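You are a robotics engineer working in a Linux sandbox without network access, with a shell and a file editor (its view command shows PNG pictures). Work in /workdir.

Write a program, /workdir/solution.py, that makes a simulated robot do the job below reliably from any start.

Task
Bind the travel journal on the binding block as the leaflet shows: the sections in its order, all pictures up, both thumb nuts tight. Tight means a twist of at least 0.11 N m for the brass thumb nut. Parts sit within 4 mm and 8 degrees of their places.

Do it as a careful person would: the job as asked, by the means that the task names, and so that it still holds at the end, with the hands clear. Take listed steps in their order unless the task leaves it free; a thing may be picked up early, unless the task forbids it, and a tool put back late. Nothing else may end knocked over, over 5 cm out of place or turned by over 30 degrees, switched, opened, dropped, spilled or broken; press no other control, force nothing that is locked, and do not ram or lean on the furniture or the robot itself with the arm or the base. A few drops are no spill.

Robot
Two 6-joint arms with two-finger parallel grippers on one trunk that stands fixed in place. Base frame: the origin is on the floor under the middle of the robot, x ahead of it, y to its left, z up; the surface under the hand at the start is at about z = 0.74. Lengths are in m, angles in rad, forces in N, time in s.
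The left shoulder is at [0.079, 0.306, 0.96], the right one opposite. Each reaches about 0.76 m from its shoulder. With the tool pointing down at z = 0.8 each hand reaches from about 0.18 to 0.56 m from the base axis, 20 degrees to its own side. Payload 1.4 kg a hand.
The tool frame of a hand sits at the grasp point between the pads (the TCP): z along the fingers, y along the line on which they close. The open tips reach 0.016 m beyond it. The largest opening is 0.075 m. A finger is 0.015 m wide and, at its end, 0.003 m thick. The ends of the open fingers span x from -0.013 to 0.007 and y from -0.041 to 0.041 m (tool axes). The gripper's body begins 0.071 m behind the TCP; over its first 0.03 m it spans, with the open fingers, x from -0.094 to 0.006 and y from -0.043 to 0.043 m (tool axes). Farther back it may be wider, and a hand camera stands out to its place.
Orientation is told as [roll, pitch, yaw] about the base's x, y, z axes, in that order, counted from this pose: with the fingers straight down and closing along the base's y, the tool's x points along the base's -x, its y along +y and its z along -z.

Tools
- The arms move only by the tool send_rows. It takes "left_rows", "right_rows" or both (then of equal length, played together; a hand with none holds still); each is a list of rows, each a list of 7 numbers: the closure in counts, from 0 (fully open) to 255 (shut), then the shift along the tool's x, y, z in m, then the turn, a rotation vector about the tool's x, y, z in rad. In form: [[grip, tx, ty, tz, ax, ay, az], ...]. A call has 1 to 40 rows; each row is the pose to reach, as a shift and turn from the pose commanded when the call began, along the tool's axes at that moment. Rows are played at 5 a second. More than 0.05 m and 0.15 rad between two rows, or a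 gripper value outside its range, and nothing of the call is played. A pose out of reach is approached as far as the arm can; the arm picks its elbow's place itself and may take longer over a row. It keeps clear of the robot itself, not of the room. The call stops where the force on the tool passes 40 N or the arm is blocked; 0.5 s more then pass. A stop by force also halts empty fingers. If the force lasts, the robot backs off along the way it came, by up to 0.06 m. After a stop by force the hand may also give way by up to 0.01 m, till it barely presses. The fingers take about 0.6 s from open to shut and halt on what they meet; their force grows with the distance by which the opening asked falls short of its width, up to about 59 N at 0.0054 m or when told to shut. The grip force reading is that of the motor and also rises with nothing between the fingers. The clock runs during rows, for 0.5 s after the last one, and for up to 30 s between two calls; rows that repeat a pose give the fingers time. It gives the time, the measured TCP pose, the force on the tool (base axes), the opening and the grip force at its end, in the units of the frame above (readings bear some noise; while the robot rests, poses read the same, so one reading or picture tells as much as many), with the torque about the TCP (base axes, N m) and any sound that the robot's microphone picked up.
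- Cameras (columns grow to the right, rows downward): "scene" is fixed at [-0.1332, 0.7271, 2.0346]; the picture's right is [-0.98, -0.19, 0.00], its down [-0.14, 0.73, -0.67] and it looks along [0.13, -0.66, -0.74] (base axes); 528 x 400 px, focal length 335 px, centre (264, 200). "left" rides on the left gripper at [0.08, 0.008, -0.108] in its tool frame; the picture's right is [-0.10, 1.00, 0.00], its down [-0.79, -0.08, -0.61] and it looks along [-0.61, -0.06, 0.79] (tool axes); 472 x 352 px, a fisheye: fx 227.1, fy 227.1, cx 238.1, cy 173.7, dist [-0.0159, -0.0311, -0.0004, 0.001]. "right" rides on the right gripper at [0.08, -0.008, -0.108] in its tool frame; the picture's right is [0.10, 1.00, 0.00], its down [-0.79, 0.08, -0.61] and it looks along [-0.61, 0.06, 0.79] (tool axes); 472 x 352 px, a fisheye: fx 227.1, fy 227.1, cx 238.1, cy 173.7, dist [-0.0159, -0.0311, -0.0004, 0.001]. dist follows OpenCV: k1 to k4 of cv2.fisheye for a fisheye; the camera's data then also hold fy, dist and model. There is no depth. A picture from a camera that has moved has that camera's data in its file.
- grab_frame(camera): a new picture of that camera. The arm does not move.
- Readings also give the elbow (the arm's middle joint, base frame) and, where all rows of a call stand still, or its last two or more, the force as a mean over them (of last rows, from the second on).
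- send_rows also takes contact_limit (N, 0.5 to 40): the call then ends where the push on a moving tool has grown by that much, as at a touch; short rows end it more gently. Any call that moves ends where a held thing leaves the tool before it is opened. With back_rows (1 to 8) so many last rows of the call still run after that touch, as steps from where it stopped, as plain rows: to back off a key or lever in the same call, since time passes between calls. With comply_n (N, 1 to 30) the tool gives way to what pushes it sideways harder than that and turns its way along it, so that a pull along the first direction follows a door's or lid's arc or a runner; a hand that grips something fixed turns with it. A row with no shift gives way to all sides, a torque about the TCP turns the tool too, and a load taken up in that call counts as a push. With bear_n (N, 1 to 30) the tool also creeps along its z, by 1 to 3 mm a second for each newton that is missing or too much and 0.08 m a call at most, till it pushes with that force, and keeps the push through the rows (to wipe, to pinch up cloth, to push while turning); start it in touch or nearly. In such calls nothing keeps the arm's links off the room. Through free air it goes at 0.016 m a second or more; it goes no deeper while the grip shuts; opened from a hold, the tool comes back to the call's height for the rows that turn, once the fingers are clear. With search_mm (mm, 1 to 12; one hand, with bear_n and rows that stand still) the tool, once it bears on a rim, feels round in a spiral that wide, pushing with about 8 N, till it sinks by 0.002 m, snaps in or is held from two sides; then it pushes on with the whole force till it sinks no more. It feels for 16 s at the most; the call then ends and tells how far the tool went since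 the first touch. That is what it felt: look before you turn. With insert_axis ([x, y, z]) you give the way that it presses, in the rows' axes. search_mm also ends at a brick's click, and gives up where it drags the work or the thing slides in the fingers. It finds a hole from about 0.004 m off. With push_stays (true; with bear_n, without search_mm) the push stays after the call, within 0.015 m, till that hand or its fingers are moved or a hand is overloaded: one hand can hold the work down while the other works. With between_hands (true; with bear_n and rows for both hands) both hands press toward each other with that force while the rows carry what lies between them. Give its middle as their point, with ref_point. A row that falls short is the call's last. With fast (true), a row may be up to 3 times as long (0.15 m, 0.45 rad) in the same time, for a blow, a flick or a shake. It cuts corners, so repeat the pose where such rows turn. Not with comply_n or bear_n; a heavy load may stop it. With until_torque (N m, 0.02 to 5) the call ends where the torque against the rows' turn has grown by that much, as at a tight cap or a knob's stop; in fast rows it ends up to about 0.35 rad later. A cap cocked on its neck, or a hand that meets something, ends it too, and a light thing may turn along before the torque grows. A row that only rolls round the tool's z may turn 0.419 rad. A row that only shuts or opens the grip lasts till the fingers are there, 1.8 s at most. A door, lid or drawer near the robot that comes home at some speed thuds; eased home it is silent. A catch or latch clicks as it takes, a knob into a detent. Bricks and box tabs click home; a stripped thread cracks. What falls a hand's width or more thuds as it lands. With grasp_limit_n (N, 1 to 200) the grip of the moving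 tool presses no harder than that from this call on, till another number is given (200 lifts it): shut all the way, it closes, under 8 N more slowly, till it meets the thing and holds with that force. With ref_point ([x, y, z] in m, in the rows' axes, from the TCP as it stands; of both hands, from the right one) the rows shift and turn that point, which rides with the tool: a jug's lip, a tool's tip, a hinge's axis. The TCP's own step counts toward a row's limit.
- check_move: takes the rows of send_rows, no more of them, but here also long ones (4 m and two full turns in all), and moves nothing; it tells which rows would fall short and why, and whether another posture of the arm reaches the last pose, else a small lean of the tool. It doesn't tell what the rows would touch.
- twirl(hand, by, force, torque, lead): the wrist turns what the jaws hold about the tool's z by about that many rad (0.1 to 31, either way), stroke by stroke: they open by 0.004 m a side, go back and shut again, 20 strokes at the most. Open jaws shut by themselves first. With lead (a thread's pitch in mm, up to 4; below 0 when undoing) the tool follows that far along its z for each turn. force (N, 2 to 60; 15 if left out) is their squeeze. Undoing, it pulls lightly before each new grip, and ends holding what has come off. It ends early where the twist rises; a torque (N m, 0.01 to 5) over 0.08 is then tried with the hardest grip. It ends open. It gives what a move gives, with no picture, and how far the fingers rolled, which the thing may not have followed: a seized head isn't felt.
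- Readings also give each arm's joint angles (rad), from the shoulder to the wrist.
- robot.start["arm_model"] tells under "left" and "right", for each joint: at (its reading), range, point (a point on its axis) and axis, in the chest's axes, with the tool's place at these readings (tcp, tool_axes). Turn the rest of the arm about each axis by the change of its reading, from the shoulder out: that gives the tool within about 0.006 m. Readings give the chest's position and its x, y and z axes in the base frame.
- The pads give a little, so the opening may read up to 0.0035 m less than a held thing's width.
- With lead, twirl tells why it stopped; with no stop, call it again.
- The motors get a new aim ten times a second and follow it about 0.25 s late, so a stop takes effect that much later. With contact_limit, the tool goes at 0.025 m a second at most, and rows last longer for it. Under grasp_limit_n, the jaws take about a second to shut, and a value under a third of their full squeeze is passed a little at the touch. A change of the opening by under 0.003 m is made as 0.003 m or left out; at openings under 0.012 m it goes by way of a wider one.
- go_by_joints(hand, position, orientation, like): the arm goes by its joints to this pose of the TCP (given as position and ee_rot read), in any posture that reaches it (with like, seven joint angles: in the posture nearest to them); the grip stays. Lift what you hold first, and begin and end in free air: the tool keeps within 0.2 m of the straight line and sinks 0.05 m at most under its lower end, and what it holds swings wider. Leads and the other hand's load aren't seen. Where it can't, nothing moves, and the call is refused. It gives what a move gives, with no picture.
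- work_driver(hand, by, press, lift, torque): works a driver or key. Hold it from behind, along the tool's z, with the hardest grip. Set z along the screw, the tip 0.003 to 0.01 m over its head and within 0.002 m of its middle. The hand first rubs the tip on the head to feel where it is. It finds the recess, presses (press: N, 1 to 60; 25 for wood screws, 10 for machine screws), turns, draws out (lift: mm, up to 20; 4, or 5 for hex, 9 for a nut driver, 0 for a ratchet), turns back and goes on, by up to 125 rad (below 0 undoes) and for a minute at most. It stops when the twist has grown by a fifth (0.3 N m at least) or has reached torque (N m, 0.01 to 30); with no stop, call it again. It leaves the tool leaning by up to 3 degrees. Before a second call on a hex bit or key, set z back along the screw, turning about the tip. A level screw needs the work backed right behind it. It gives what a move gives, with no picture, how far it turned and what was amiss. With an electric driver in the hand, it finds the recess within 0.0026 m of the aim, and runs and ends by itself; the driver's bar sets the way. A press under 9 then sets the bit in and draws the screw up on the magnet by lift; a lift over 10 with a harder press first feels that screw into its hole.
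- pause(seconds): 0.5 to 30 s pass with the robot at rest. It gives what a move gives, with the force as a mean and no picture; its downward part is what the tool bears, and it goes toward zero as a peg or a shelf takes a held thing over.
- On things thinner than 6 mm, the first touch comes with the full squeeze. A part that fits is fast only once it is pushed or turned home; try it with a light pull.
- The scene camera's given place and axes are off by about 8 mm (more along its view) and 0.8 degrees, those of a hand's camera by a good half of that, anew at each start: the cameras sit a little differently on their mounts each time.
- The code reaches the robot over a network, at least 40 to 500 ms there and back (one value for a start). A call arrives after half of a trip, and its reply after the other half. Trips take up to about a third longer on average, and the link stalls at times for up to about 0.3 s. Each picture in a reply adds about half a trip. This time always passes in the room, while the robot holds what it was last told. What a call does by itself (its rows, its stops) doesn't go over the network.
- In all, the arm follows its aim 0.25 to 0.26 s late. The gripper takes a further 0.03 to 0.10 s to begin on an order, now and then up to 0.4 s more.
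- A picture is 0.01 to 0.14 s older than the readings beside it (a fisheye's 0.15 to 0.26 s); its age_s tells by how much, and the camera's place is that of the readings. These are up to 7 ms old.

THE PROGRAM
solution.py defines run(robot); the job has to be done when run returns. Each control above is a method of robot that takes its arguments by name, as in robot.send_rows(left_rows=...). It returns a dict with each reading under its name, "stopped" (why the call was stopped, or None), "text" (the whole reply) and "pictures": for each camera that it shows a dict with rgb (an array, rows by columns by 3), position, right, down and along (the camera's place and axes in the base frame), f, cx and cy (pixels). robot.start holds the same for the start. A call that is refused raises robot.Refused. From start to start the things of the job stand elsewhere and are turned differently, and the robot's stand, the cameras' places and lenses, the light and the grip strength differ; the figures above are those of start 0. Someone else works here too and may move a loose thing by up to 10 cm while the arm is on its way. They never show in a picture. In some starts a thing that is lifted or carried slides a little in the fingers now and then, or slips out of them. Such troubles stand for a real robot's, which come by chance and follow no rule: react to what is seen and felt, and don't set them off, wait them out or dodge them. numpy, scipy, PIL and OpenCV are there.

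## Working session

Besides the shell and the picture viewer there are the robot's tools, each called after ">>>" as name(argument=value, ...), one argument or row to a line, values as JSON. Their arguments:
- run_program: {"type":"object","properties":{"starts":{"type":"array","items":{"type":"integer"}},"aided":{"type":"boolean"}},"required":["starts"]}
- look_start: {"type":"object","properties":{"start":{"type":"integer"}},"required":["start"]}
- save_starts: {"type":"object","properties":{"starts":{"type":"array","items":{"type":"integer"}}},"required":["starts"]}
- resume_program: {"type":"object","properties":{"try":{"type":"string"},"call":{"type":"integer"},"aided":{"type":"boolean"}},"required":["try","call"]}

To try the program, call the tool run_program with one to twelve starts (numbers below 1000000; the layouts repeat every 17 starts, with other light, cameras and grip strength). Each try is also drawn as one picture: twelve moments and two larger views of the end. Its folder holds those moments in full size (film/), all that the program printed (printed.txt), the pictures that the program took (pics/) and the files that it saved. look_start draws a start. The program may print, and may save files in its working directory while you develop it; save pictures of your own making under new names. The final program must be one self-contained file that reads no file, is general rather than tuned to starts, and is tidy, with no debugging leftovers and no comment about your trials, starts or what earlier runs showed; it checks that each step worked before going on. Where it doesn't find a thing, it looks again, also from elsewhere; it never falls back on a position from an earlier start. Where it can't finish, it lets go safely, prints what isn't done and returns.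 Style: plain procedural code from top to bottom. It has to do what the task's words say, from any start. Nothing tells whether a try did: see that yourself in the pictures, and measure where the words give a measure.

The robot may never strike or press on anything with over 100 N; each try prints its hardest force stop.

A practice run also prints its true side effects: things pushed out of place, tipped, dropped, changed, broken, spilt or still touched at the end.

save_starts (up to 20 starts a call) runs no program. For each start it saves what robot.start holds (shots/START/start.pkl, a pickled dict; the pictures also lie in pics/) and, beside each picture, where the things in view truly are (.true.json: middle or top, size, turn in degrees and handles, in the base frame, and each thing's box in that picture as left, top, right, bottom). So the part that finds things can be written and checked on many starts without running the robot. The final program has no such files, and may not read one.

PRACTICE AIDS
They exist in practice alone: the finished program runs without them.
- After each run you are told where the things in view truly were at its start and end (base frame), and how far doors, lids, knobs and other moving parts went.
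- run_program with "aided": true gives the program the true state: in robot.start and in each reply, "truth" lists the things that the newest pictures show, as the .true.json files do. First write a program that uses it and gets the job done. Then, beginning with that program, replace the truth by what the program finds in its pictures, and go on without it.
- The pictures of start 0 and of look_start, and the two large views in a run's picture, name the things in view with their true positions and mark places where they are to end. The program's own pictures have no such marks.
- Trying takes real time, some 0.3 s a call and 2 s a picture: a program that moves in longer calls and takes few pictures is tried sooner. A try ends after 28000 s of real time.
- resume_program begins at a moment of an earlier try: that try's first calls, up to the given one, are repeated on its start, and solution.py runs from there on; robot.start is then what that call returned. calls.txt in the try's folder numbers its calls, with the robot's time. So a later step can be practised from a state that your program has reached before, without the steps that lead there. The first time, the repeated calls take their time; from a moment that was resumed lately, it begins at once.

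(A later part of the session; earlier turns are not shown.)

View /workdir/runs/044_start120/film.png

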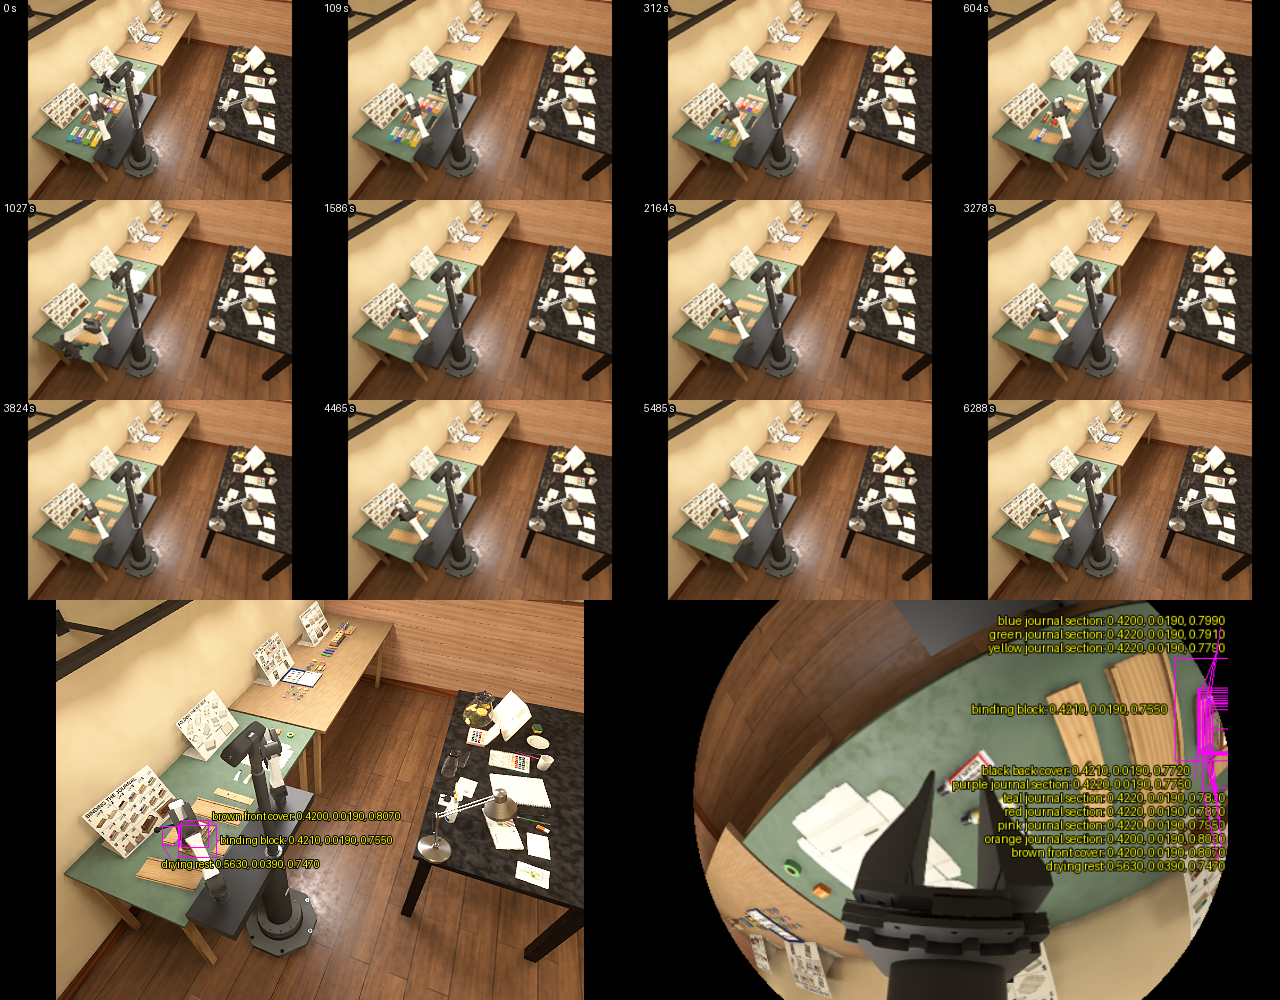

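```bash
cd /workdir && ls runs/044_start120/pics | grep png | wc -l; ls runs/044_start120/pics | grep png | sort -n | awk 'NR>140' | tr '\n' ' ' | cut -c1-1800; grep -c SOUND runs/044_start120/trace.txt; grep SOUND runs/044_start120/trace.txt | head; sed -n 440,545p runs/044_start120/trace.txt | cut -c1-130 | sed 's/  */ /g'
```

```text
236
577_left.png 579_left.png 585_left.png 588_left.png 590_left.png 596_left.png 599_left.png 601_left.png 611_left.png 614_left.png 616_left.png 624_left.png 633_left.png 643_left.png 652_left.png 660_left.png 669_left.png 677_left.png 685_left.png 694_left.png 703_left.png 741_left.png 777_left.png 815_left.png 853_left.png 891_left.png 928_left.png 969_left.png 971_left.png 973_left.png 1008_left.png 1043_left.png 1077_left.png 1111_left.png 1145_left.png 1180_left.png 1214_left.png 1250_left.png 1285_left.png 1319_left.png 1354_left.png 1389_left.png 1424_left.png 1459_left.png 1494_left.png 1529_left.png 1564_left.png 1604_left.png 1606_left.png 1608_left.png 1641_left.png 1675_left.png 1710_left.png 1745_left.png 1780_left.png 1814_left.png 1849_left.png 1885_left.png 1919_left.png 1954_left.png 1990_left.png 2024_left.png 2059_left.png 2095_left.png 2129_left.png 2163_left.png 2199_left.png 2238_left.png 2240_left.png 2242_left.png 2275_left.png 2310_left.png 2346_left.png 2380_left.png 2415_left.png 2450_left.png 2485_left.png 2520_left.png 2554_left.png 2589_left.png 2623_left.png 2658_left.png 2693_left.png 2729_left.png 2763_left.png 2797_left.png 2832_left.png 2871_left.png 2873_left.png 2875_left.png 2910_left.png 2945_left.png 2980_left.png 3016_left.png 3050_left.png 3085_left.png 
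0
 448 1002 see_held -> 0.0002371
 448 1002 pick -> True
 450 1008 see_held -> 0
 450 1008 fit_outline -> fit s0.97 v0.43 m0.00 <419.4 20.7 770.2 y-89.9 l1.3>
 450 1008 fit_outline -> fit s0.97 v0.43 m0.00 <419.3 20.3 769.8 y-89.9 l0.2>
 450 1008 see block 0.12 -> <419.3 20.3 769.8 y-89.9 l0.0>
 450 1008 fit_outline -> fit s1.00 v1.00 m0.00 <419.4 94.5 765.9 y-89.6 l0.1>
 450 1008 look_at_block -> (,<419.6 21.1 769.9 y-90.0 l0.0>)
 453 1013 settle -> 0.9079
 454 1016 too_high -> -0.007567
 454 1016 too_high -> -0.007567
 457 1019 fit_small -> fit s0.82 v1.00 m0.76 <401.4 94.9 814.7 y-90.0 l0.1>
 457 1019 ## checkpoint 13
 457 1019 put_nut first nut [-73. 18. 0.]
 457 1019 inspect_small first nut
 460 1027 fit_small -> fit s0.97 v1.00 m0.97 <429.8 -414.6 746.7 y0.2 l0.0>
 462 1034 fit_small -> fit s0.95 v1.00 m0.95 <429.5 -415.8 746.9 y0.3 l0.0>
 462 1034 inspect_small -> True
 462 1034 plan_move -> R c1.0 p[0. 0. 0.] t-10 r0 y-75
 462 1034 pick first nut R c1.0 p[0. 0. 0.] t-10 r0 y-75
 464 1042 fit_small -> fit s0.95 v1.00 m0.95 <428.4 -414.6 746.9 y-0.7 l0.0>
 464 1042 see first nut -> <428.4 -414.6 746.9 y-0.7 l0.0>
 465 1045 feel_floor -> <428.4 -414.6 747.0 y-0.7 l0.0>
 466 1048 settle -> 0.5833
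 467 1050 shut -> 14.8
 469 1052 see_held -> 0.001928
 469 1052 pick -> True
 469 1052 feel_nut R .
 470 1054 [STOPPED send_rows: stopped in row 9 (right hand): the held thing left the tool; the commanded pose is now the measu
 472 1056 !! feel_nut: the right arm was stopped: stopped in row 9 (right hand): the held thing left the tool; the commanded p
 472 1056 free_hands 
 474 1059 put_nut first nut [-73. 18. 0.]
 476 1063 fit_small -> fit s0.21 v1.00 m0.05 <440.6 93.2 826.5 y-90.0 l0.0>
 478 1066 fit_small -> fit s0.26 v1.00 m0.09 <439.4 95.7 826.5 y-90.1 l0.0>
 478 1066 inspect_small first nut
 480 1071 fit_small -> fit s0.00 v1.00 m0.00 <431.6 -414.2 754.0 y-0.9 l0.0>
 482 1077 fit_small -> fit s0.89 v1.00 m0.89 <462.8 -421.4 747.5 y-0.4 l0.0>
 482 1077 inspect_small -> True
 482 1077 plan_move -> R c1.0 p[0. 0. 0.] t-10 r0 y-105
 482 1077 pick first nut R c1.0 p[0. 0. 0.] t-10 r0 y-105
 484 1086 fit_small -> fit s0.87 v1.00 m0.87 <464.4 -420.5 746.8 y-0.1 l0.0>
 484 1086 see first nut -> <464.4 -420.5 746.8 y-0.1 l0.0>
 485 1089 feel_floor -> <464.3 -420.7 746.4 y-0.1 l0.0>
 486 1092 settle -> 0.8683
 487 1094 shut -> 14.8
 489 1096 see_held -> 0.0003206
 489 1096 pick -> True
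 489 1096 feel_nut R .
 493 1110 too_high -> 0.001023
 493 1110 see_held -> 0.0002362
 495 1115 see_held -> 8.516e-05
 495 1115 fit_outline -> fit s1.00 v0.36 m0.00 <420.7 20.9 771.5 y-90.1 l1.7>
 495 1115 fit_outline -> fit s1.00 v0.36 m0.00 <420.2 20.5 771.0 y-90.3 l0.4>
 495 1115 see block 0.12 -> <420.2 20.5 771.0 y-90.3 l0.0>
 495 1115 fit_outline -> fit s0.81 v1.00 m0.00 <420.4 93.1 767.0 y-90.5 l0.0>
 495 1115 look_at_block -> (,<420.0 20.1 770.7 y-90.2 l0.0>)
 497 1119 settle -> 0.2831
 498 1121 too_high -> -0.008286
 498 1121 too_high -> -0.008286
 501 1125 fit_small -> fit s0.82 v1.00 m0.82 <438.0 94.3 825.6 y-90.8 l0.0>
 501 1125 ## checkpoint 14
 501 1125 put_nut second nut [-73. -18. 0.]
 501 1125 inspect_small second nut
 503 1131 fit_small -> fit s0.54 v1.00 m0.48 <515.3 -372.2 748.2 y-89.8 l90.0>
 506 1139 fit_small -> fit s0.82 v1.00 m0.67 <515.1 -371.9 746.5 y175.2 l90.0>
 506 1139 inspect_small -> True
 506 1139 plan_move -> R c2.4 p[0. 0. 0.] t-30 r-0 y180 via<336.0 72.0 752.6 y90.0 l8.6>
 506 1139 pick second nut R c2.4 p[0. 0. 0.] t-30 r-0 y180 via<336.0 72.0 752.6 y90.0 l8.6>
 508 1150 fit_small -> fit s0.86 v1.00 m0.19 <514.9 -371.1 747.7 y-90.0 l90.0>
 508 1150 see second nut -> <514.9 -371.1 747.7 y-90.0 l90.0>
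 509 1153 feel_floor -> <514.9 -371.1 746.7 y-90.0 l90.0>
 511 1157 settle -> 0.67
 512 1159 shut -> 15.2
 514 1161 see_held -> 0.0009093
 514 1161 pick -> True
 514 1161 put_down 
 517 1174 see_held -> 0.03535
 520 1182 inspect_small second nut
 523 1194 fit_small -> fit s0.00 v1.00 m0.00 <334.6 72.2 746.5 y-90.0 l0.0>
 525 1201 fit_small -> fit s0.97 v1.00 m0.97 <334.9 106.9 746.9 y-0.6 l0.0>
 525 1201 inspect_small -> True
 525 1201 plan_move -> L c0.0 p[0. 0. 0.] t0 r0 y60
 525 1201 pick second nut L c0.0 p[0. 0. 0.] t0 r0 y60
 527 1207 fit_small -> fit s0.95 v1.00 m0.95 <335.9 106.7 747.2 y-0.5 l0.0>
 527 1207 see second nut -> <335.9 106.7 747.2 y-0.5 l0.0>
 528 1211 feel_floor -> <336.2 107.2 746.3 y-0.5 l0.0>
 529 1214 settle -> 0.5727
 530 1216 shut -> 15.2
 532 1218 see_held -> 0.0003629
 532 1218 pick -> True
 532 1218 feel_nut L .
 535 1225 too_high -> -0.001594
 535 1225 see_held -> 0.0003321
 537 1229 see_held -> 0.0003238
 537 1229 fit_outline -> fit s0.89 v0.28 m0.00 <420.1 19.8 769.7 y-90.1 l0.4>
 537 1229 fit_outline -> fit s0.89 v0.28 m0.00 <420.1 19.8 769.4 y-90.1 l0.0>
 537 1229 see block 0.12 -> <420.1 19.8 769.4 y-90.1 l0.0>
 537 1229 fit_outline -> fit s0.44 v1.00 m0.00 <419.5 94.0 765.5 y-89.7 l0.1>
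 537 1229 look_at_block -> (,<420.1 19.8 769.4 y-90.1 l0.0>)
 539 1233 settle -> 0.3166
 540 1236 too_high -> -0.005179
 540 1236 too_high -> -0.005179
 543 1240 fit_small -> fit s0.89 v1.00 m0.89 <402.5 92.7 829.5 y-90.4 l0.0>
 543 1240 ## checkpoint 15
 543 1240 square_stack 
 543 1240 find_block 
```

```bash
cd /workdir && cat > mont.py <<'E'
import sys, cv2, numpy as np
run=sys.argv[1]; box=[int(x) for x in sys.argv[2].split(',')]; sc=float(sys.argv[3]); names=sys.argv[4:]
ims=[]
for n in names:
    im=cv2.imread(f'runs/{run}/pics/{n}.png')
    im=cv2.resize(im[box[1]:box[3],box[0]:box[2]],None,fx=sc,fy=sc,interpolation=cv2.INTER_CUBIC)
    cv2.putText(im,n,(4,14),0,0.5,(0,255,255),1); ims.append(im)
c=max(1,1400//ims[0].shape[1])
while len(ims)%c: ims.append(ims[0]*0)
cv2.imwrite('v/a.png',np.vstack([np.hstack(ims[i:i+c]) for i in range(0,len(ims),c)]))
E
python mont.py 044_start120 170,130,330,270 2.9 611_left 614_left 616_left 624_left 652_left 685_left 703_left 741_left 969_left 971_left 973_left 3085_left
```

```text
(no output)
```

View /workdir/v/a.png

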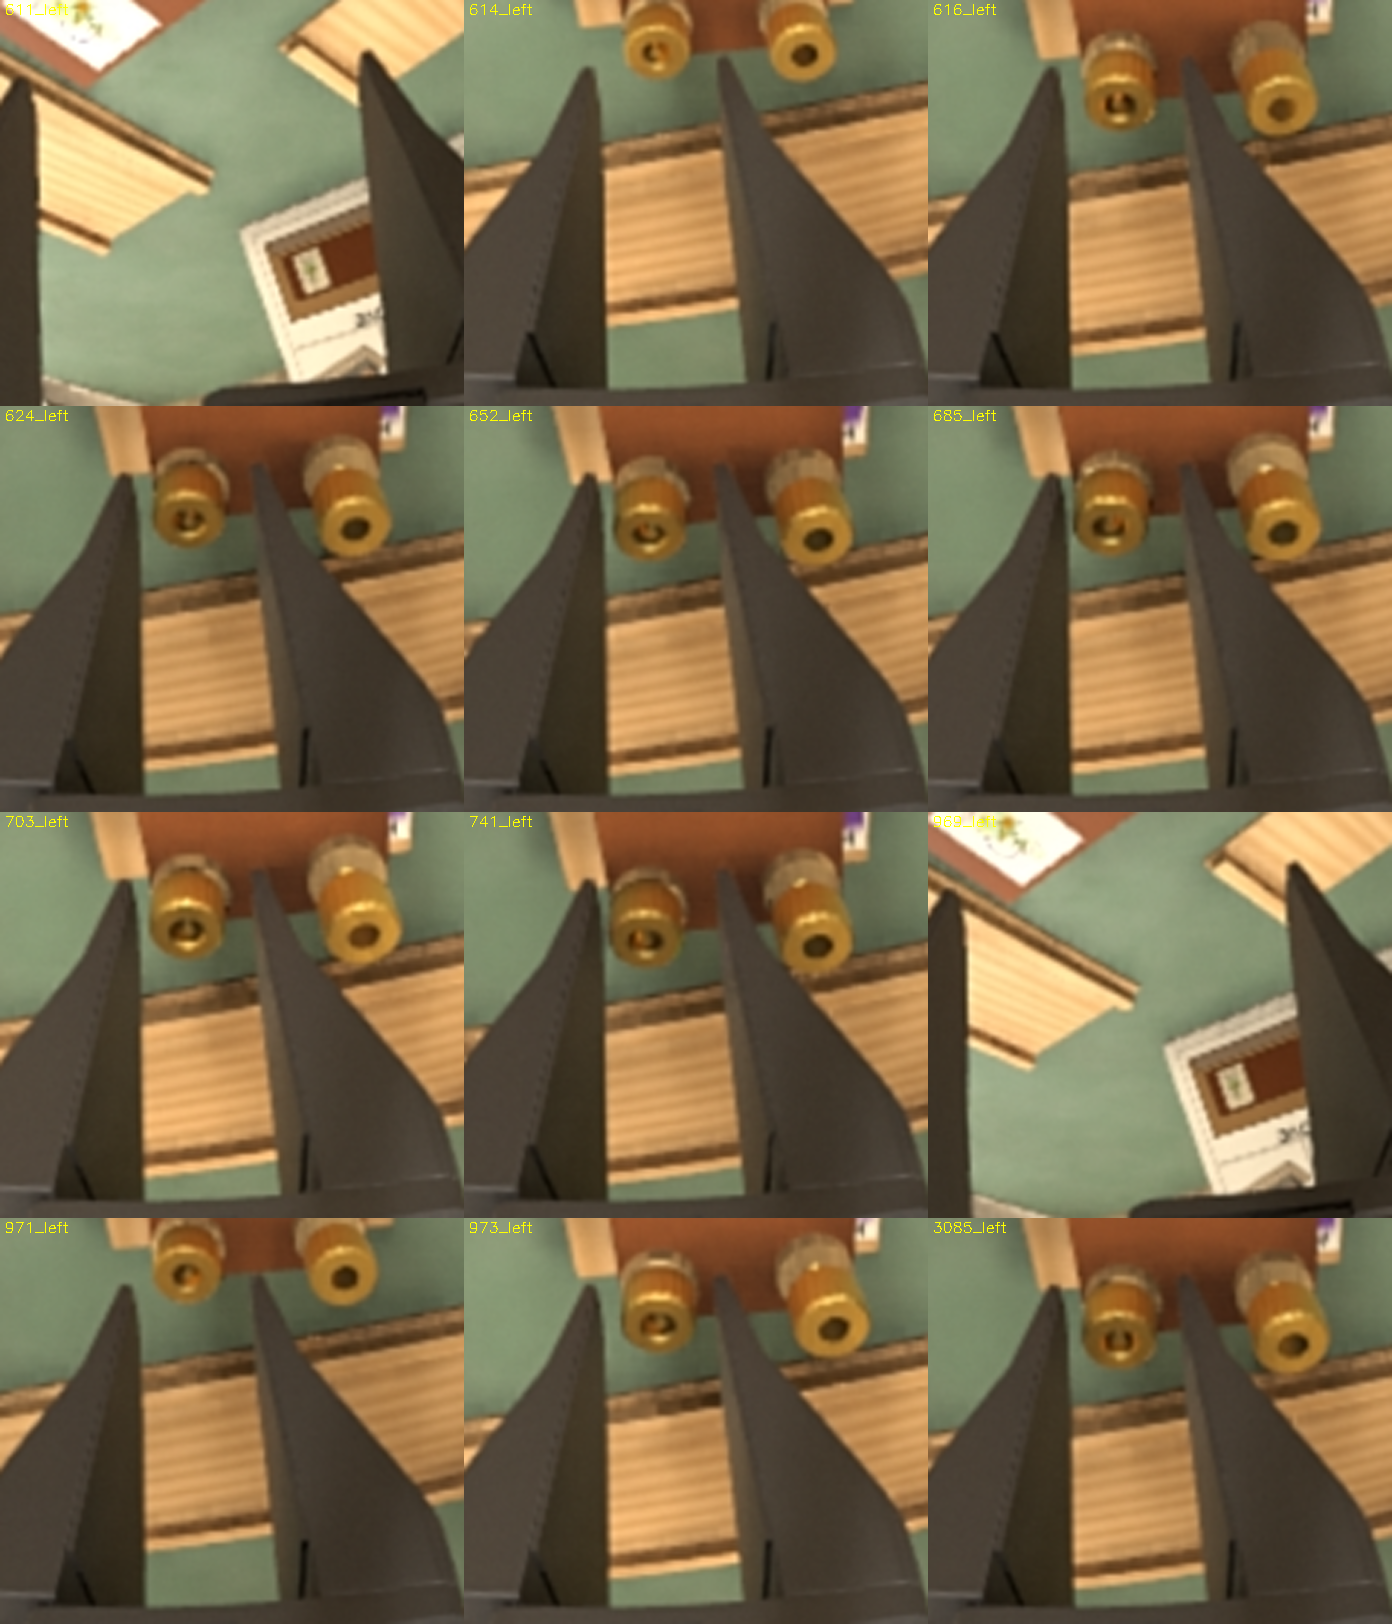

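```bash
cd /workdir; grep -n "^def " src/70_steps.py src/60_handling.py
```

```text
src/70_steps.py:16:def retry_offset(view, point, retry):
src/70_steps.py:21:def too_high(arm, T, point):
src/70_steps.py:26:def feel_height(job, arm, T, doubt):
src/70_steps.py:36:def enter(job, arm, T, point, depth):
src/70_steps.py:49:def line_up(job, arm, T, point, within):
src/70_steps.py:57:def block_in(job, view):
src/70_steps.py:69:def look_at_block(job, arm):
src/70_steps.py:86:def checking_views(job, arm, point, away):
src/70_steps.py:93:def bar_is_seated(job, arm):
src/70_steps.py:110:def stand_bar_on_block(job, goals):
src/70_steps.py:120:def rub_in(job, arm, T):
src/70_steps.py:148:def set_bar(job):
src/70_steps.py:174:def beside(arm, T, B):
src/70_steps.py:181:def plate_is_down(job, arm, name, seat):
src/70_steps.py:190:def lay_plate(job, name):
src/70_steps.py:226:def feel_nut(job, arm, R):
src/70_steps.py:235:def ring_is_on(views, name, T):
src/70_steps.py:246:def thread_ring(job, name, hole, half, lowest):
src/70_steps.py:281:def put_washer(job, name, hole):
src/70_steps.py:285:def put_nut(job, name, hole):
src/70_steps.py:289:def square_stack(job):
src/70_steps.py:316:def straighten_stack(job):
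src/60_handling.py:12:def grips(arm, width):
src/60_handling.py:16:def hold_at(arm, T):
src/60_handling.py:21:def lift(job, arm, height, speed=0.05):
src/60_handling.py:25:def see_held(view):
src/60_handling.py:59:def feel_floor(job, name, plan, view, T):
src/60_handling.py:70:def pick(job, name, plan):
src/60_handling.py:112:def let_go(job, arm, rise=0.03):
src/60_handling.py:119:def put_down(job, arm, goal):
src/60_handling.py:140:def slide(job, name, contact, direction, length):
src/60_handling.py:166:def fetch(job, name, goals, rise):
src/60_handling.py:198:def free_hands(job):
src/60_handling.py:218:def persist(job, step, *arguments):
```

```bash
cd /workdir && cat src/70_steps.py
```

```text
# ---------------------------------------------------------------- the bar, the plates and the rings

# Where to try next after a miss: along the line of sight and across it.
RETRIES = 1e-3 * np.array([(0, 0), (0, 0), (2, 0), (-2, 0), (0, 1.5), (0, -1.5), (4, 0), (-4, 0), (1, 0), (-1, 0)])
# The same for the bar: along its length, and turned.
BAR_RETRIES = 1e-3 * np.array([(0, 0), (1.4, 0), (-1.4, 0), (0, 25), (0, -25), (2.7, 0), (-2.7, 0), (0, 0)])
# Where to urge the bar on the pocket's rim, across its base and along it; friction takes most of the way.
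RUBS = 1e-3 * np.array([(0, 0), (7, 0), (-7, 0), (7, 4), (-7, 4), (7, -4), (-7, -4)])
# Once it has sunk it is urged both ways along its length, as one end may still lie on the rim.
SETTLING_RUBS = 1e-3 * np.array([(0, 5), (0, -5), (0, 1)])
POSTS_SPREAD = np.array([0.001, 0.001, 0.0003, 0.005, 0.005, 0.02])


def retry_offset(view, point, retry):
    toward = unit((view.T[:3, 3] - point) * (1, 1, 0))
    return retry[0] * toward + retry[1] * np.cross(UP, toward)


def too_high(arm, T, point):
    """How far a point of the held thing is above where it would be with the thing at T."""
    return apply(tool_of(arm) @ arm.held.T, point)[2] - apply(T, point)[2]


def feel_height(job, arm, T, doubt):
    """Stands the held part at T to learn how low it sits in the fingers; the touch may be off by up to doubt."""
    travel(job, arm, within_reach(arm, hold_at(arm, shifted(T, UP * 0.012))), rest=0)
    move(job, arm, within_reach(arm, hold_at(arm, shifted(T, UP * -0.0055))), speed=0.02)
    view, lower = look(job, arm), too_high(arm, T, (0, 0, 0))
    part = tool_of(arm) @ arm.held.T
    arm.held.T = inverse(tool_of(arm)) @ slid_to(view, part, part[2, 3] - lower + np.clip(lower / 2, -doubt, doubt))
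    see_held(view)


def enter(job, arm, T, point, depth):
    """Lowers the held thing through the pose where a point of it should enter, and on by depth.

    The shoulder alone brings it there, so that no other joint's friction can spoil the aim.
    """
    at, height = apply(arm.held.T, point), apply(T, point)[2]
    q = arm.q + arm.play
    inside = sunk(arm, q, at, height - 0.0015)
    path = [q + share * (inside - q) for share in eased(abs(inside - q)[1], 0.005)]
    path += straight_path(arm, tool_at(arm, inside), shifted(tool_at(arm, inside), UP * (0.0015 - depth)), 0.02)
    follow(job, arm, path)


def line_up(job, arm, T, point, within):
    """Holds the held thing a little above a pose, so that a point of it is on target when the shoulder sinks."""
    goal, at = hold_at(arm, T), apply(arm.held.T, point)
    above = tool_at(arm, sunk(arm, joints_at(arm, goal), at, apply(T, point)[2] + 0.0045))
    move(job, arm, shifted(above, UP * 0.003), above, speed=0.05)
    settle(job, arm, goal, at, within, tries=6, ahead=True)


def block_in(job, view):
    """The block's pose as the carrying hand sees it, or None; once the posts stand on it, they show it too."""
    seen = see_block(job, view)
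    B = job.things["block"].T if seen is None else seen
    if view.arm.held.name != "bar":
        lowest, tips = stack_height(job) + 0.007, (0, 0, POST_TOP)
        fit = fit_outline(past_load(view), B @ POCKET, lambda eye: post_edges(eye, lowest), POSTS_SPREAD, (3, 2, 2))
        if fit.support > 0.5:
            return between(shifted(B, apply(fit.T, tips) - apply(B @ POCKET, tips)), job.things["block"].T, 0.35)
    return seen


def look_at_block(job, arm):
    """A picture by the carrying hand, and the block's pose in it; if it is hidden, the hand steps aside for a look."""
    start, view = tool_of(arm), look(job, arm)
    see_held(view)
    B, ahead = block_in(job, view), unit(start[:3, 0] * (1, 1, 0))
    for way in (ahead, np.cross(UP, ahead), np.cross(ahead, UP)):
        aside = within_reach(arm, shifted(start, 0.05 * way + 0.01 * UP))
        if B is None and room_at(arm, aside[None])[1][0] > -0.03:
            travel(job, arm, aside)
            B = block_in(job, look(job, arm))
            travel(job, arm, start)
    if B is None:
        job.things["block"].sure = False
        raise RuntimeError("the block is not where it was")
    return view, B


def checking_views(job, arm, point, away):
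    """Pictures of what a hand has just let go, as many as are asked for: from where it is, then from two sides."""
    yield look(job, arm)
    for swing in (0.75, -0.75):
        yield look_at(job, point, away, swing)


def bar_is_seated(job, arm):
    """Whether two views out of three show the bar's base in the pocket and its posts upright."""
    verdicts = []
    for view in checking_views(job, arm, apply(job.things["block"].T @ POCKET, (0, 0, 0.03)), 0.07):
        B = see(job, past_things(job, view, ["bar"]), "block", seen=0.2)
        seat = (job.things["block"].T if B is None else B) @ POCKET
        fit = fit_small(placed(view), seat, "bar", (0.002, 0.002, 0.001, 0.05, 0.05, 0.04))
        if B is not None and fit.support > 0.6:
            foot, top = apply(fit.T, np.outer((0.004, 0.05), UP)) - apply(seat, np.outer((0.004, 0.05), UP))
            ray = unit(seat[:3, 3] - view.T[:3, 3])
            verdicts.append(np.linalg.norm(np.cross(foot, ray)) < 0.0018
                            and abs(top @ unit(np.cross(ray, UP))) < 0.0025)
        if len(verdicts) == 2 and verdicts[0] == verdicts[1]:
            break
    return 2 * sum(verdicts) > len(verdicts)


def stand_bar_on_block(job, goals):
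    """Stands the bar on the block beside its pocket, where it rights itself and can be taken anew at a known height."""
    B, along = job.things["block"].T, np.array([-0.025, 0, 0.025, 0.05])
    spots = places_at("bar", job.things["bar"].T, apply(B, np.outer(along, (1, 0, 0))), 3 * np.abs(along))
    plan = fetch(job, "bar", stops_for(job, "bar", spots, goals, 0.03), 0.03)
    travel(job, plan.arm, within_reach(plan.arm, hold_at(plan.arm, shifted(plan.goal.T, UP * 0.015))))
    plan.goal.T = look_at_block(job, plan.arm)[1] @ inverse(B) @ plan.goal.T
    put_down(job, plan.arm, plan.goal)


def rub_in(job, arm, T):
    """Sets the held bar down at T, on the pocket's rim, and slides it about by the wrist. Returns whether it sank."""
    at, start = arm.held.T[:3, 3], arm.q + arm.play
    pressed = sunk(arm, start, at, T[2, 3] - 0.0065)
    _, axes, points = chain(arm.hand, pressed)
    levers = np.cross(axes, T[:3, 3] - points)[:, :2].T * (0, 0, 0, 1, 1, 0)

    def rub_along(start, rubs):
        path = []
        for end in pressed + rubs @ (np.linalg.pinv(levers) @ T[:2, :2]).T:
            path += [start + share * (end - start) for share in eased(np.abs(end - start).max(), 0.006)]
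            start = end
        follow(job, arm, path)
        return start

    depths, sank = [], False
    for rub in RUBS:
        start = rub_along(start, rub[None])
        depths.append(-too_high(arm, T, (0, 0, 0)))
        sank = depths[-1] > np.clip(min(depths) + 0.0015, 0.0025, 0.0033)
        if sank:
            break
    if sank or depths[0] > 0.0025:
        rub_along(start, SETTLING_RUBS)
        return True
    return False


def set_bar(job):
    seats = [POCKET, POCKET @ flat_pose(0, 0, 0, np.pi)]
    for _ in range(5):
        find(job, "bar")
        goals = [goal_at(job.things["block"].T @ seat, slant_cost=4) for seat in seats]
        if abs(job.things["bar"].T[2, 3] - BLOCK_Z) < 0.002 and lean_of(job.things["bar"].T) < 0.1:
            break
        stand_bar_on_block(job, goals)
    plan = fetch(job, "bar", goals, 0.03)
    arm, rim = plan.arm, seats[plan.goal is goals[1]] @ pose(-POCKET[2, 3] * UP)
    feel_height(job, arm, job.things["block"].T @ pose((0.022, 0, 0)) @ rim, 0)
    for along, twist in BAR_RETRIES:
        travel(job, arm, hold_at(arm, shifted(job.things["block"].T @ rim, UP * 0.014)))
        view, B = look_at_block(job, arm)
        T = slid_to(view, B @ rim, BLOCK_Z) @ flat_pose(0, along, 0, twist)
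        line_up(job, arm, T, (0, 0, 0), (0.0007, 0.001, 0.035, 0.008))
        if rub_in(job, arm, T):
            break
    else:
        raise RuntimeError("the bar does not go into its pocket")
    let_go(job, arm)
    if not bar_is_seated(job, arm):
        raise RuntimeError("the bar is not in its pocket")
    note_on_block(job, "bar", POCKET)


def beside(arm, T, B):
    """The tool pose moved off the block's side, toward the robot, so that the camera sees past the load."""
    across = B[:3, 1] * -np.sign(B[:3, 1] @ turn((0, 0, bearing(arm, T[:3, 3])[0]))[:, 0])
    options = np.array([shifted(T, way * across) for way in (0.09, 0.075, 0.06, -0.075)])
    return within_reach(arm, options[np.minimum(room_at(arm, options)[1], 0).argmax()])


def plate_is_down(job, arm, name, seat):
    T = job.things["block"].T @ seat
    for view in checking_views(job, arm, T[:3, 3], 0.06):
        fit = fit_outline(view, T, outline_of(name), (0.003, 0.003, 0.002, 0.02, 0.02, 0.05), (8, 5, 3, 2, 2))
        if fit.support > 0.45 and np.abs(apply(fit.T, HOLES) - apply(T, HOLES)).max() < 0.0065 and lean_of(fit.T) < 0.1:
            return True
    return False


def lay_plate(job, name):
    seat = pose((0, 0, stack_height(job) + thickness(name)))
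    entry = POCKET[2, 3] + POST_TOP + thickness(name)
    plan = fetch(job, name, [goal_at(shifted(job.things["block"].T @ seat, UP * 0.013), slant_cost=1)],
                 entry - seat[2, 3] - 0.008)
    arm, holes = plan.arm, HOLES.mean(0)
    for retry in RETRIES:
        B = job.things["block"].T
        travel(job, arm, beside(arm, hold_at(arm, B @ pose((0, 0, entry + 0.008))), B))
        view, B = look_at_block(job, arm)
        B = shifted(B, retry_offset(view, apply(B, holes), retry))
        travel(job, arm, within_reach(arm, hold_at(arm, B @ pose((0, 0, entry + 0.011)))), rest=0)
        for _ in range(3):
            line_up(job, arm, B @ pose((0, 0, entry)), holes, (0.0007, 0.001, 0.035, 0.015))
            if see_held(look(job, arm)) < 0.0012:
                break
        tips = apply(hold_at(arm, np.eye(4)), hand_points(arm.opening))[:, 2].min()
        release = seat[2, 3] - thickness(name) - min(tips, -thickness(name) - 0.003) + 0.0015
        depth = np.clip(entry - release, 0.007, 0.01)
        enter(job, arm, B @ pose((0, 0, entry)), holes, depth)
        see_held(look(job, arm))
        if too_high(arm, B @ pose((0, 0, entry)), holes) < -0.55 * depth:
            break
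        lift(job, arm, 0.01)
    else:
        raise RuntimeError("the %s does not go over the posts" % name)
    if release < entry - 0.012:
        move(job, arm, hold_at(arm, B @ pose((0, 0, release))), speed=0.04)
        if too_high(arm, B @ pose((0, 0, release)), holes) > 0.007:
            raise RuntimeError("the %s sticks on the posts" % name)
    let_go(job, arm)
    if not plate_is_down(job, arm, name, seat):
        raise RuntimeError("the %s does not lie on the stack" % name)
    note_on_block(job, name, seat)


def feel_nut(job, arm, R):
    """Feels how low the held nut sits in the fingers, on a free spot of the front cover."""
    boxes, height = obstacles(job), stack_height(job) + NUT_HEIGHT / 2
    spots = [pose(apply(job.things["block"].T, (u, 0, height)), R) for u in np.arange(-0.045, 0.03, 0.015)]
    T = min(spots, key=lambda T: 9 * (not hand_fits(boxes, hold_at(arm, T), arm.opening + 0.004))
            + min(strain(arm, hold_at(arm, T)[None], 0.01)[0], 5))
    feel_height(job, arm, T, 0.001)


def ring_is_on(views, name, T):
    """Whether the views show a washer or a nut on its post at T; they tell its height less well than its place."""
    merits = []
    for view in views:
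        fit = fit_small(view, T, kind_of(name))
        merits.append(fit.merit * (distance(fit.T, T) < 0.0045 and abs(fit.T[2, 3] - T[2, 3]) < 0.008))
        if np.mean(merits) > 0.48:
            return True
    return False


def thread_ring(job, name, hole, half, lowest):
    """Puts a washer or a nut over a post and lets go; half is half its height, and lowest where it comes to rest."""
    tip, seat = hole + (0, 0, POCKET[2, 3] + POST_TOP), pose(hole + (0, 0, lowest))
    spot, T = apply(job.things["block"].T, tip), job.things["block"].T @ seat
    views = (look_at(job, T[:3, 3], 0.05, swing) for swing in (0, 0.75))
    if name in job.handled and ring_is_on(views, name, T):  # it has got there in spite of a mishap
        return note_on_block(job, name, seat)
    goals = [goal_at(flat_pose(*spot, yaw), slant_cost=9) for yaw in np.arange(24) * np.pi / 12]
    plan = fetch(job, name, goals, half + 0.016)
    arm, R = plan.arm, plan.goal.T[:3, :3]
    if name in NUTS:
        feel_nut(job, arm, R)
    away = unit((spot - (hold_at(arm, plan.goal.T) @ arm.mount)[:3, 3]) * (1, 1, 0))
    for misses, retry in enumerate(RETRIES):
        travel(job, arm, within_reach(arm, hold_at(arm, pose(spot + 0.008 * away + UP * (half + 0.02), R))))
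        view, B = look_at_block(job, arm)
        if name in WASHERS and misses and not arm.held.seen:
            raise RuntimeError("the %s has tipped in the fingers" % name)
        spot = apply(B, tip) + retry_offset(view, apply(B, tip), retry)
        entry, enough = pose(spot + UP * half, R), 0.006 if name in WASHERS else 0.003
        line_up(job, arm, entry, (0, 0, 0), (0.0005, 0.001, 0.05, 0.1))
        enter(job, arm, entry, (0, 0, 0), 0.007)
        if 0.002 < -too_high(arm, entry, (0, 0, 0)) < enough:
            move(job, arm, shifted(tool_of(arm), UP * -enough), speed=0.02)
        if -too_high(arm, entry, (0, 0, 0)) > enough:
            break
    else:
        raise RuntimeError("the %s does not go over its post" % name)
    let_go(job, arm, 0.015)
    T = shifted(job.things["block"].T @ seat, (spot - apply(job.things["block"].T, tip)) * (0.5, 0.5, 0))
    if not ring_is_on(checking_views(job, arm, T[:3, 3], 0.04), name, T):
        raise RuntimeError("the %s is not on its post" % name)
    note_on_block(job, name, seat)


def put_washer(job, name, hole):
    thread_ring(job, name, hole, WASHER_HEIGHT / 2, stack_height(job) + WASHER_HEIGHT / 2)


def put_nut(job, name, hole):
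    thread_ring(job, name, hole, NUT_HEIGHT / 2, POCKET[2, 3] + POST_TOP)


def square_stack(job):
    """Evens up the stack's sides between the fingers.

    They go down near the posts, where the plates cannot fan out and get under them, and then along the stack.
    """
    find_block(job)
    B, width = job.things["block"].T, 2 * PLATE_HALF[1]
    grasps = [grasp((-0.035, 0, 0.012), yaw, tilt, roll, width, abs(tilt) + 20 * abs(roll), -0.001, spare=0.019)
              for yaw in (0, np.pi) for tilt in np.radians((-24, -12, 0, 12, 24, 33)) for roll in (0, -0.03, 0.03)]
    goals = [goal_at(B @ pose((way, 0, 0)), 12 * (0.09 - way)) for way in np.arange(0, 0.091, 0.015)]
    plan = plan_move(job, "front", B, grasps, goals, 0.045)
    if plan is None:
        return
    arm = plan.arm
    arm.gap = FULL_OPENING
    travel(job, arm, within_reach(arm, shifted(B @ plan.grasp.T, UP * 0.046)))
    seen = see_block(job, look(job, arm))
    first, last = ((B if seen is None else seen) @ inverse(B) @ T @ plan.grasp.T for T in (B, plan.goal.T))
    settle(job, arm, shifted(first, UP * 0.046), within=(0.0015, 0.003, 0.03, 0.03), tries=2)
    move(job, arm, first, speed=0.03)
    move(job, arm, last, speed=0.04)
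    if settle(job, arm, last, within=(0.0007, 0.002, 0.015, 0.015), tries=3) < 5:
        set_grip(job, arm, 0, 10, 8)
        set_grip(job, arm, FULL_OPENING, rows=4)
    lift(job, arm, 0.048)


def straighten_stack(job):
    """Evens up the stack, which the nuts turn a little with them, and looks whether it lies straight on the block."""
    square_stack(job)
    skews = []
    for swing in (0, 0.75, -0.75):
        view = look_at(job, job.things["front"].T[:3, 3], 0.1, swing)
        B = see_block(job, view)
        fit = fit_flat(view, job.things["front"].T, outline_of("front"), LEVEL)
        if B is not None and fit.support > 0.5:
            skews.append((inverse(B) @ fit.T)[1, 3])
        if len(skews) > 1 and abs(np.mean(skews)) < 0.003:
            return
    if not skews or abs(np.mean(skews)) > 0.0035:
        raise RuntimeError("the stack is not seen to lie straight")
```

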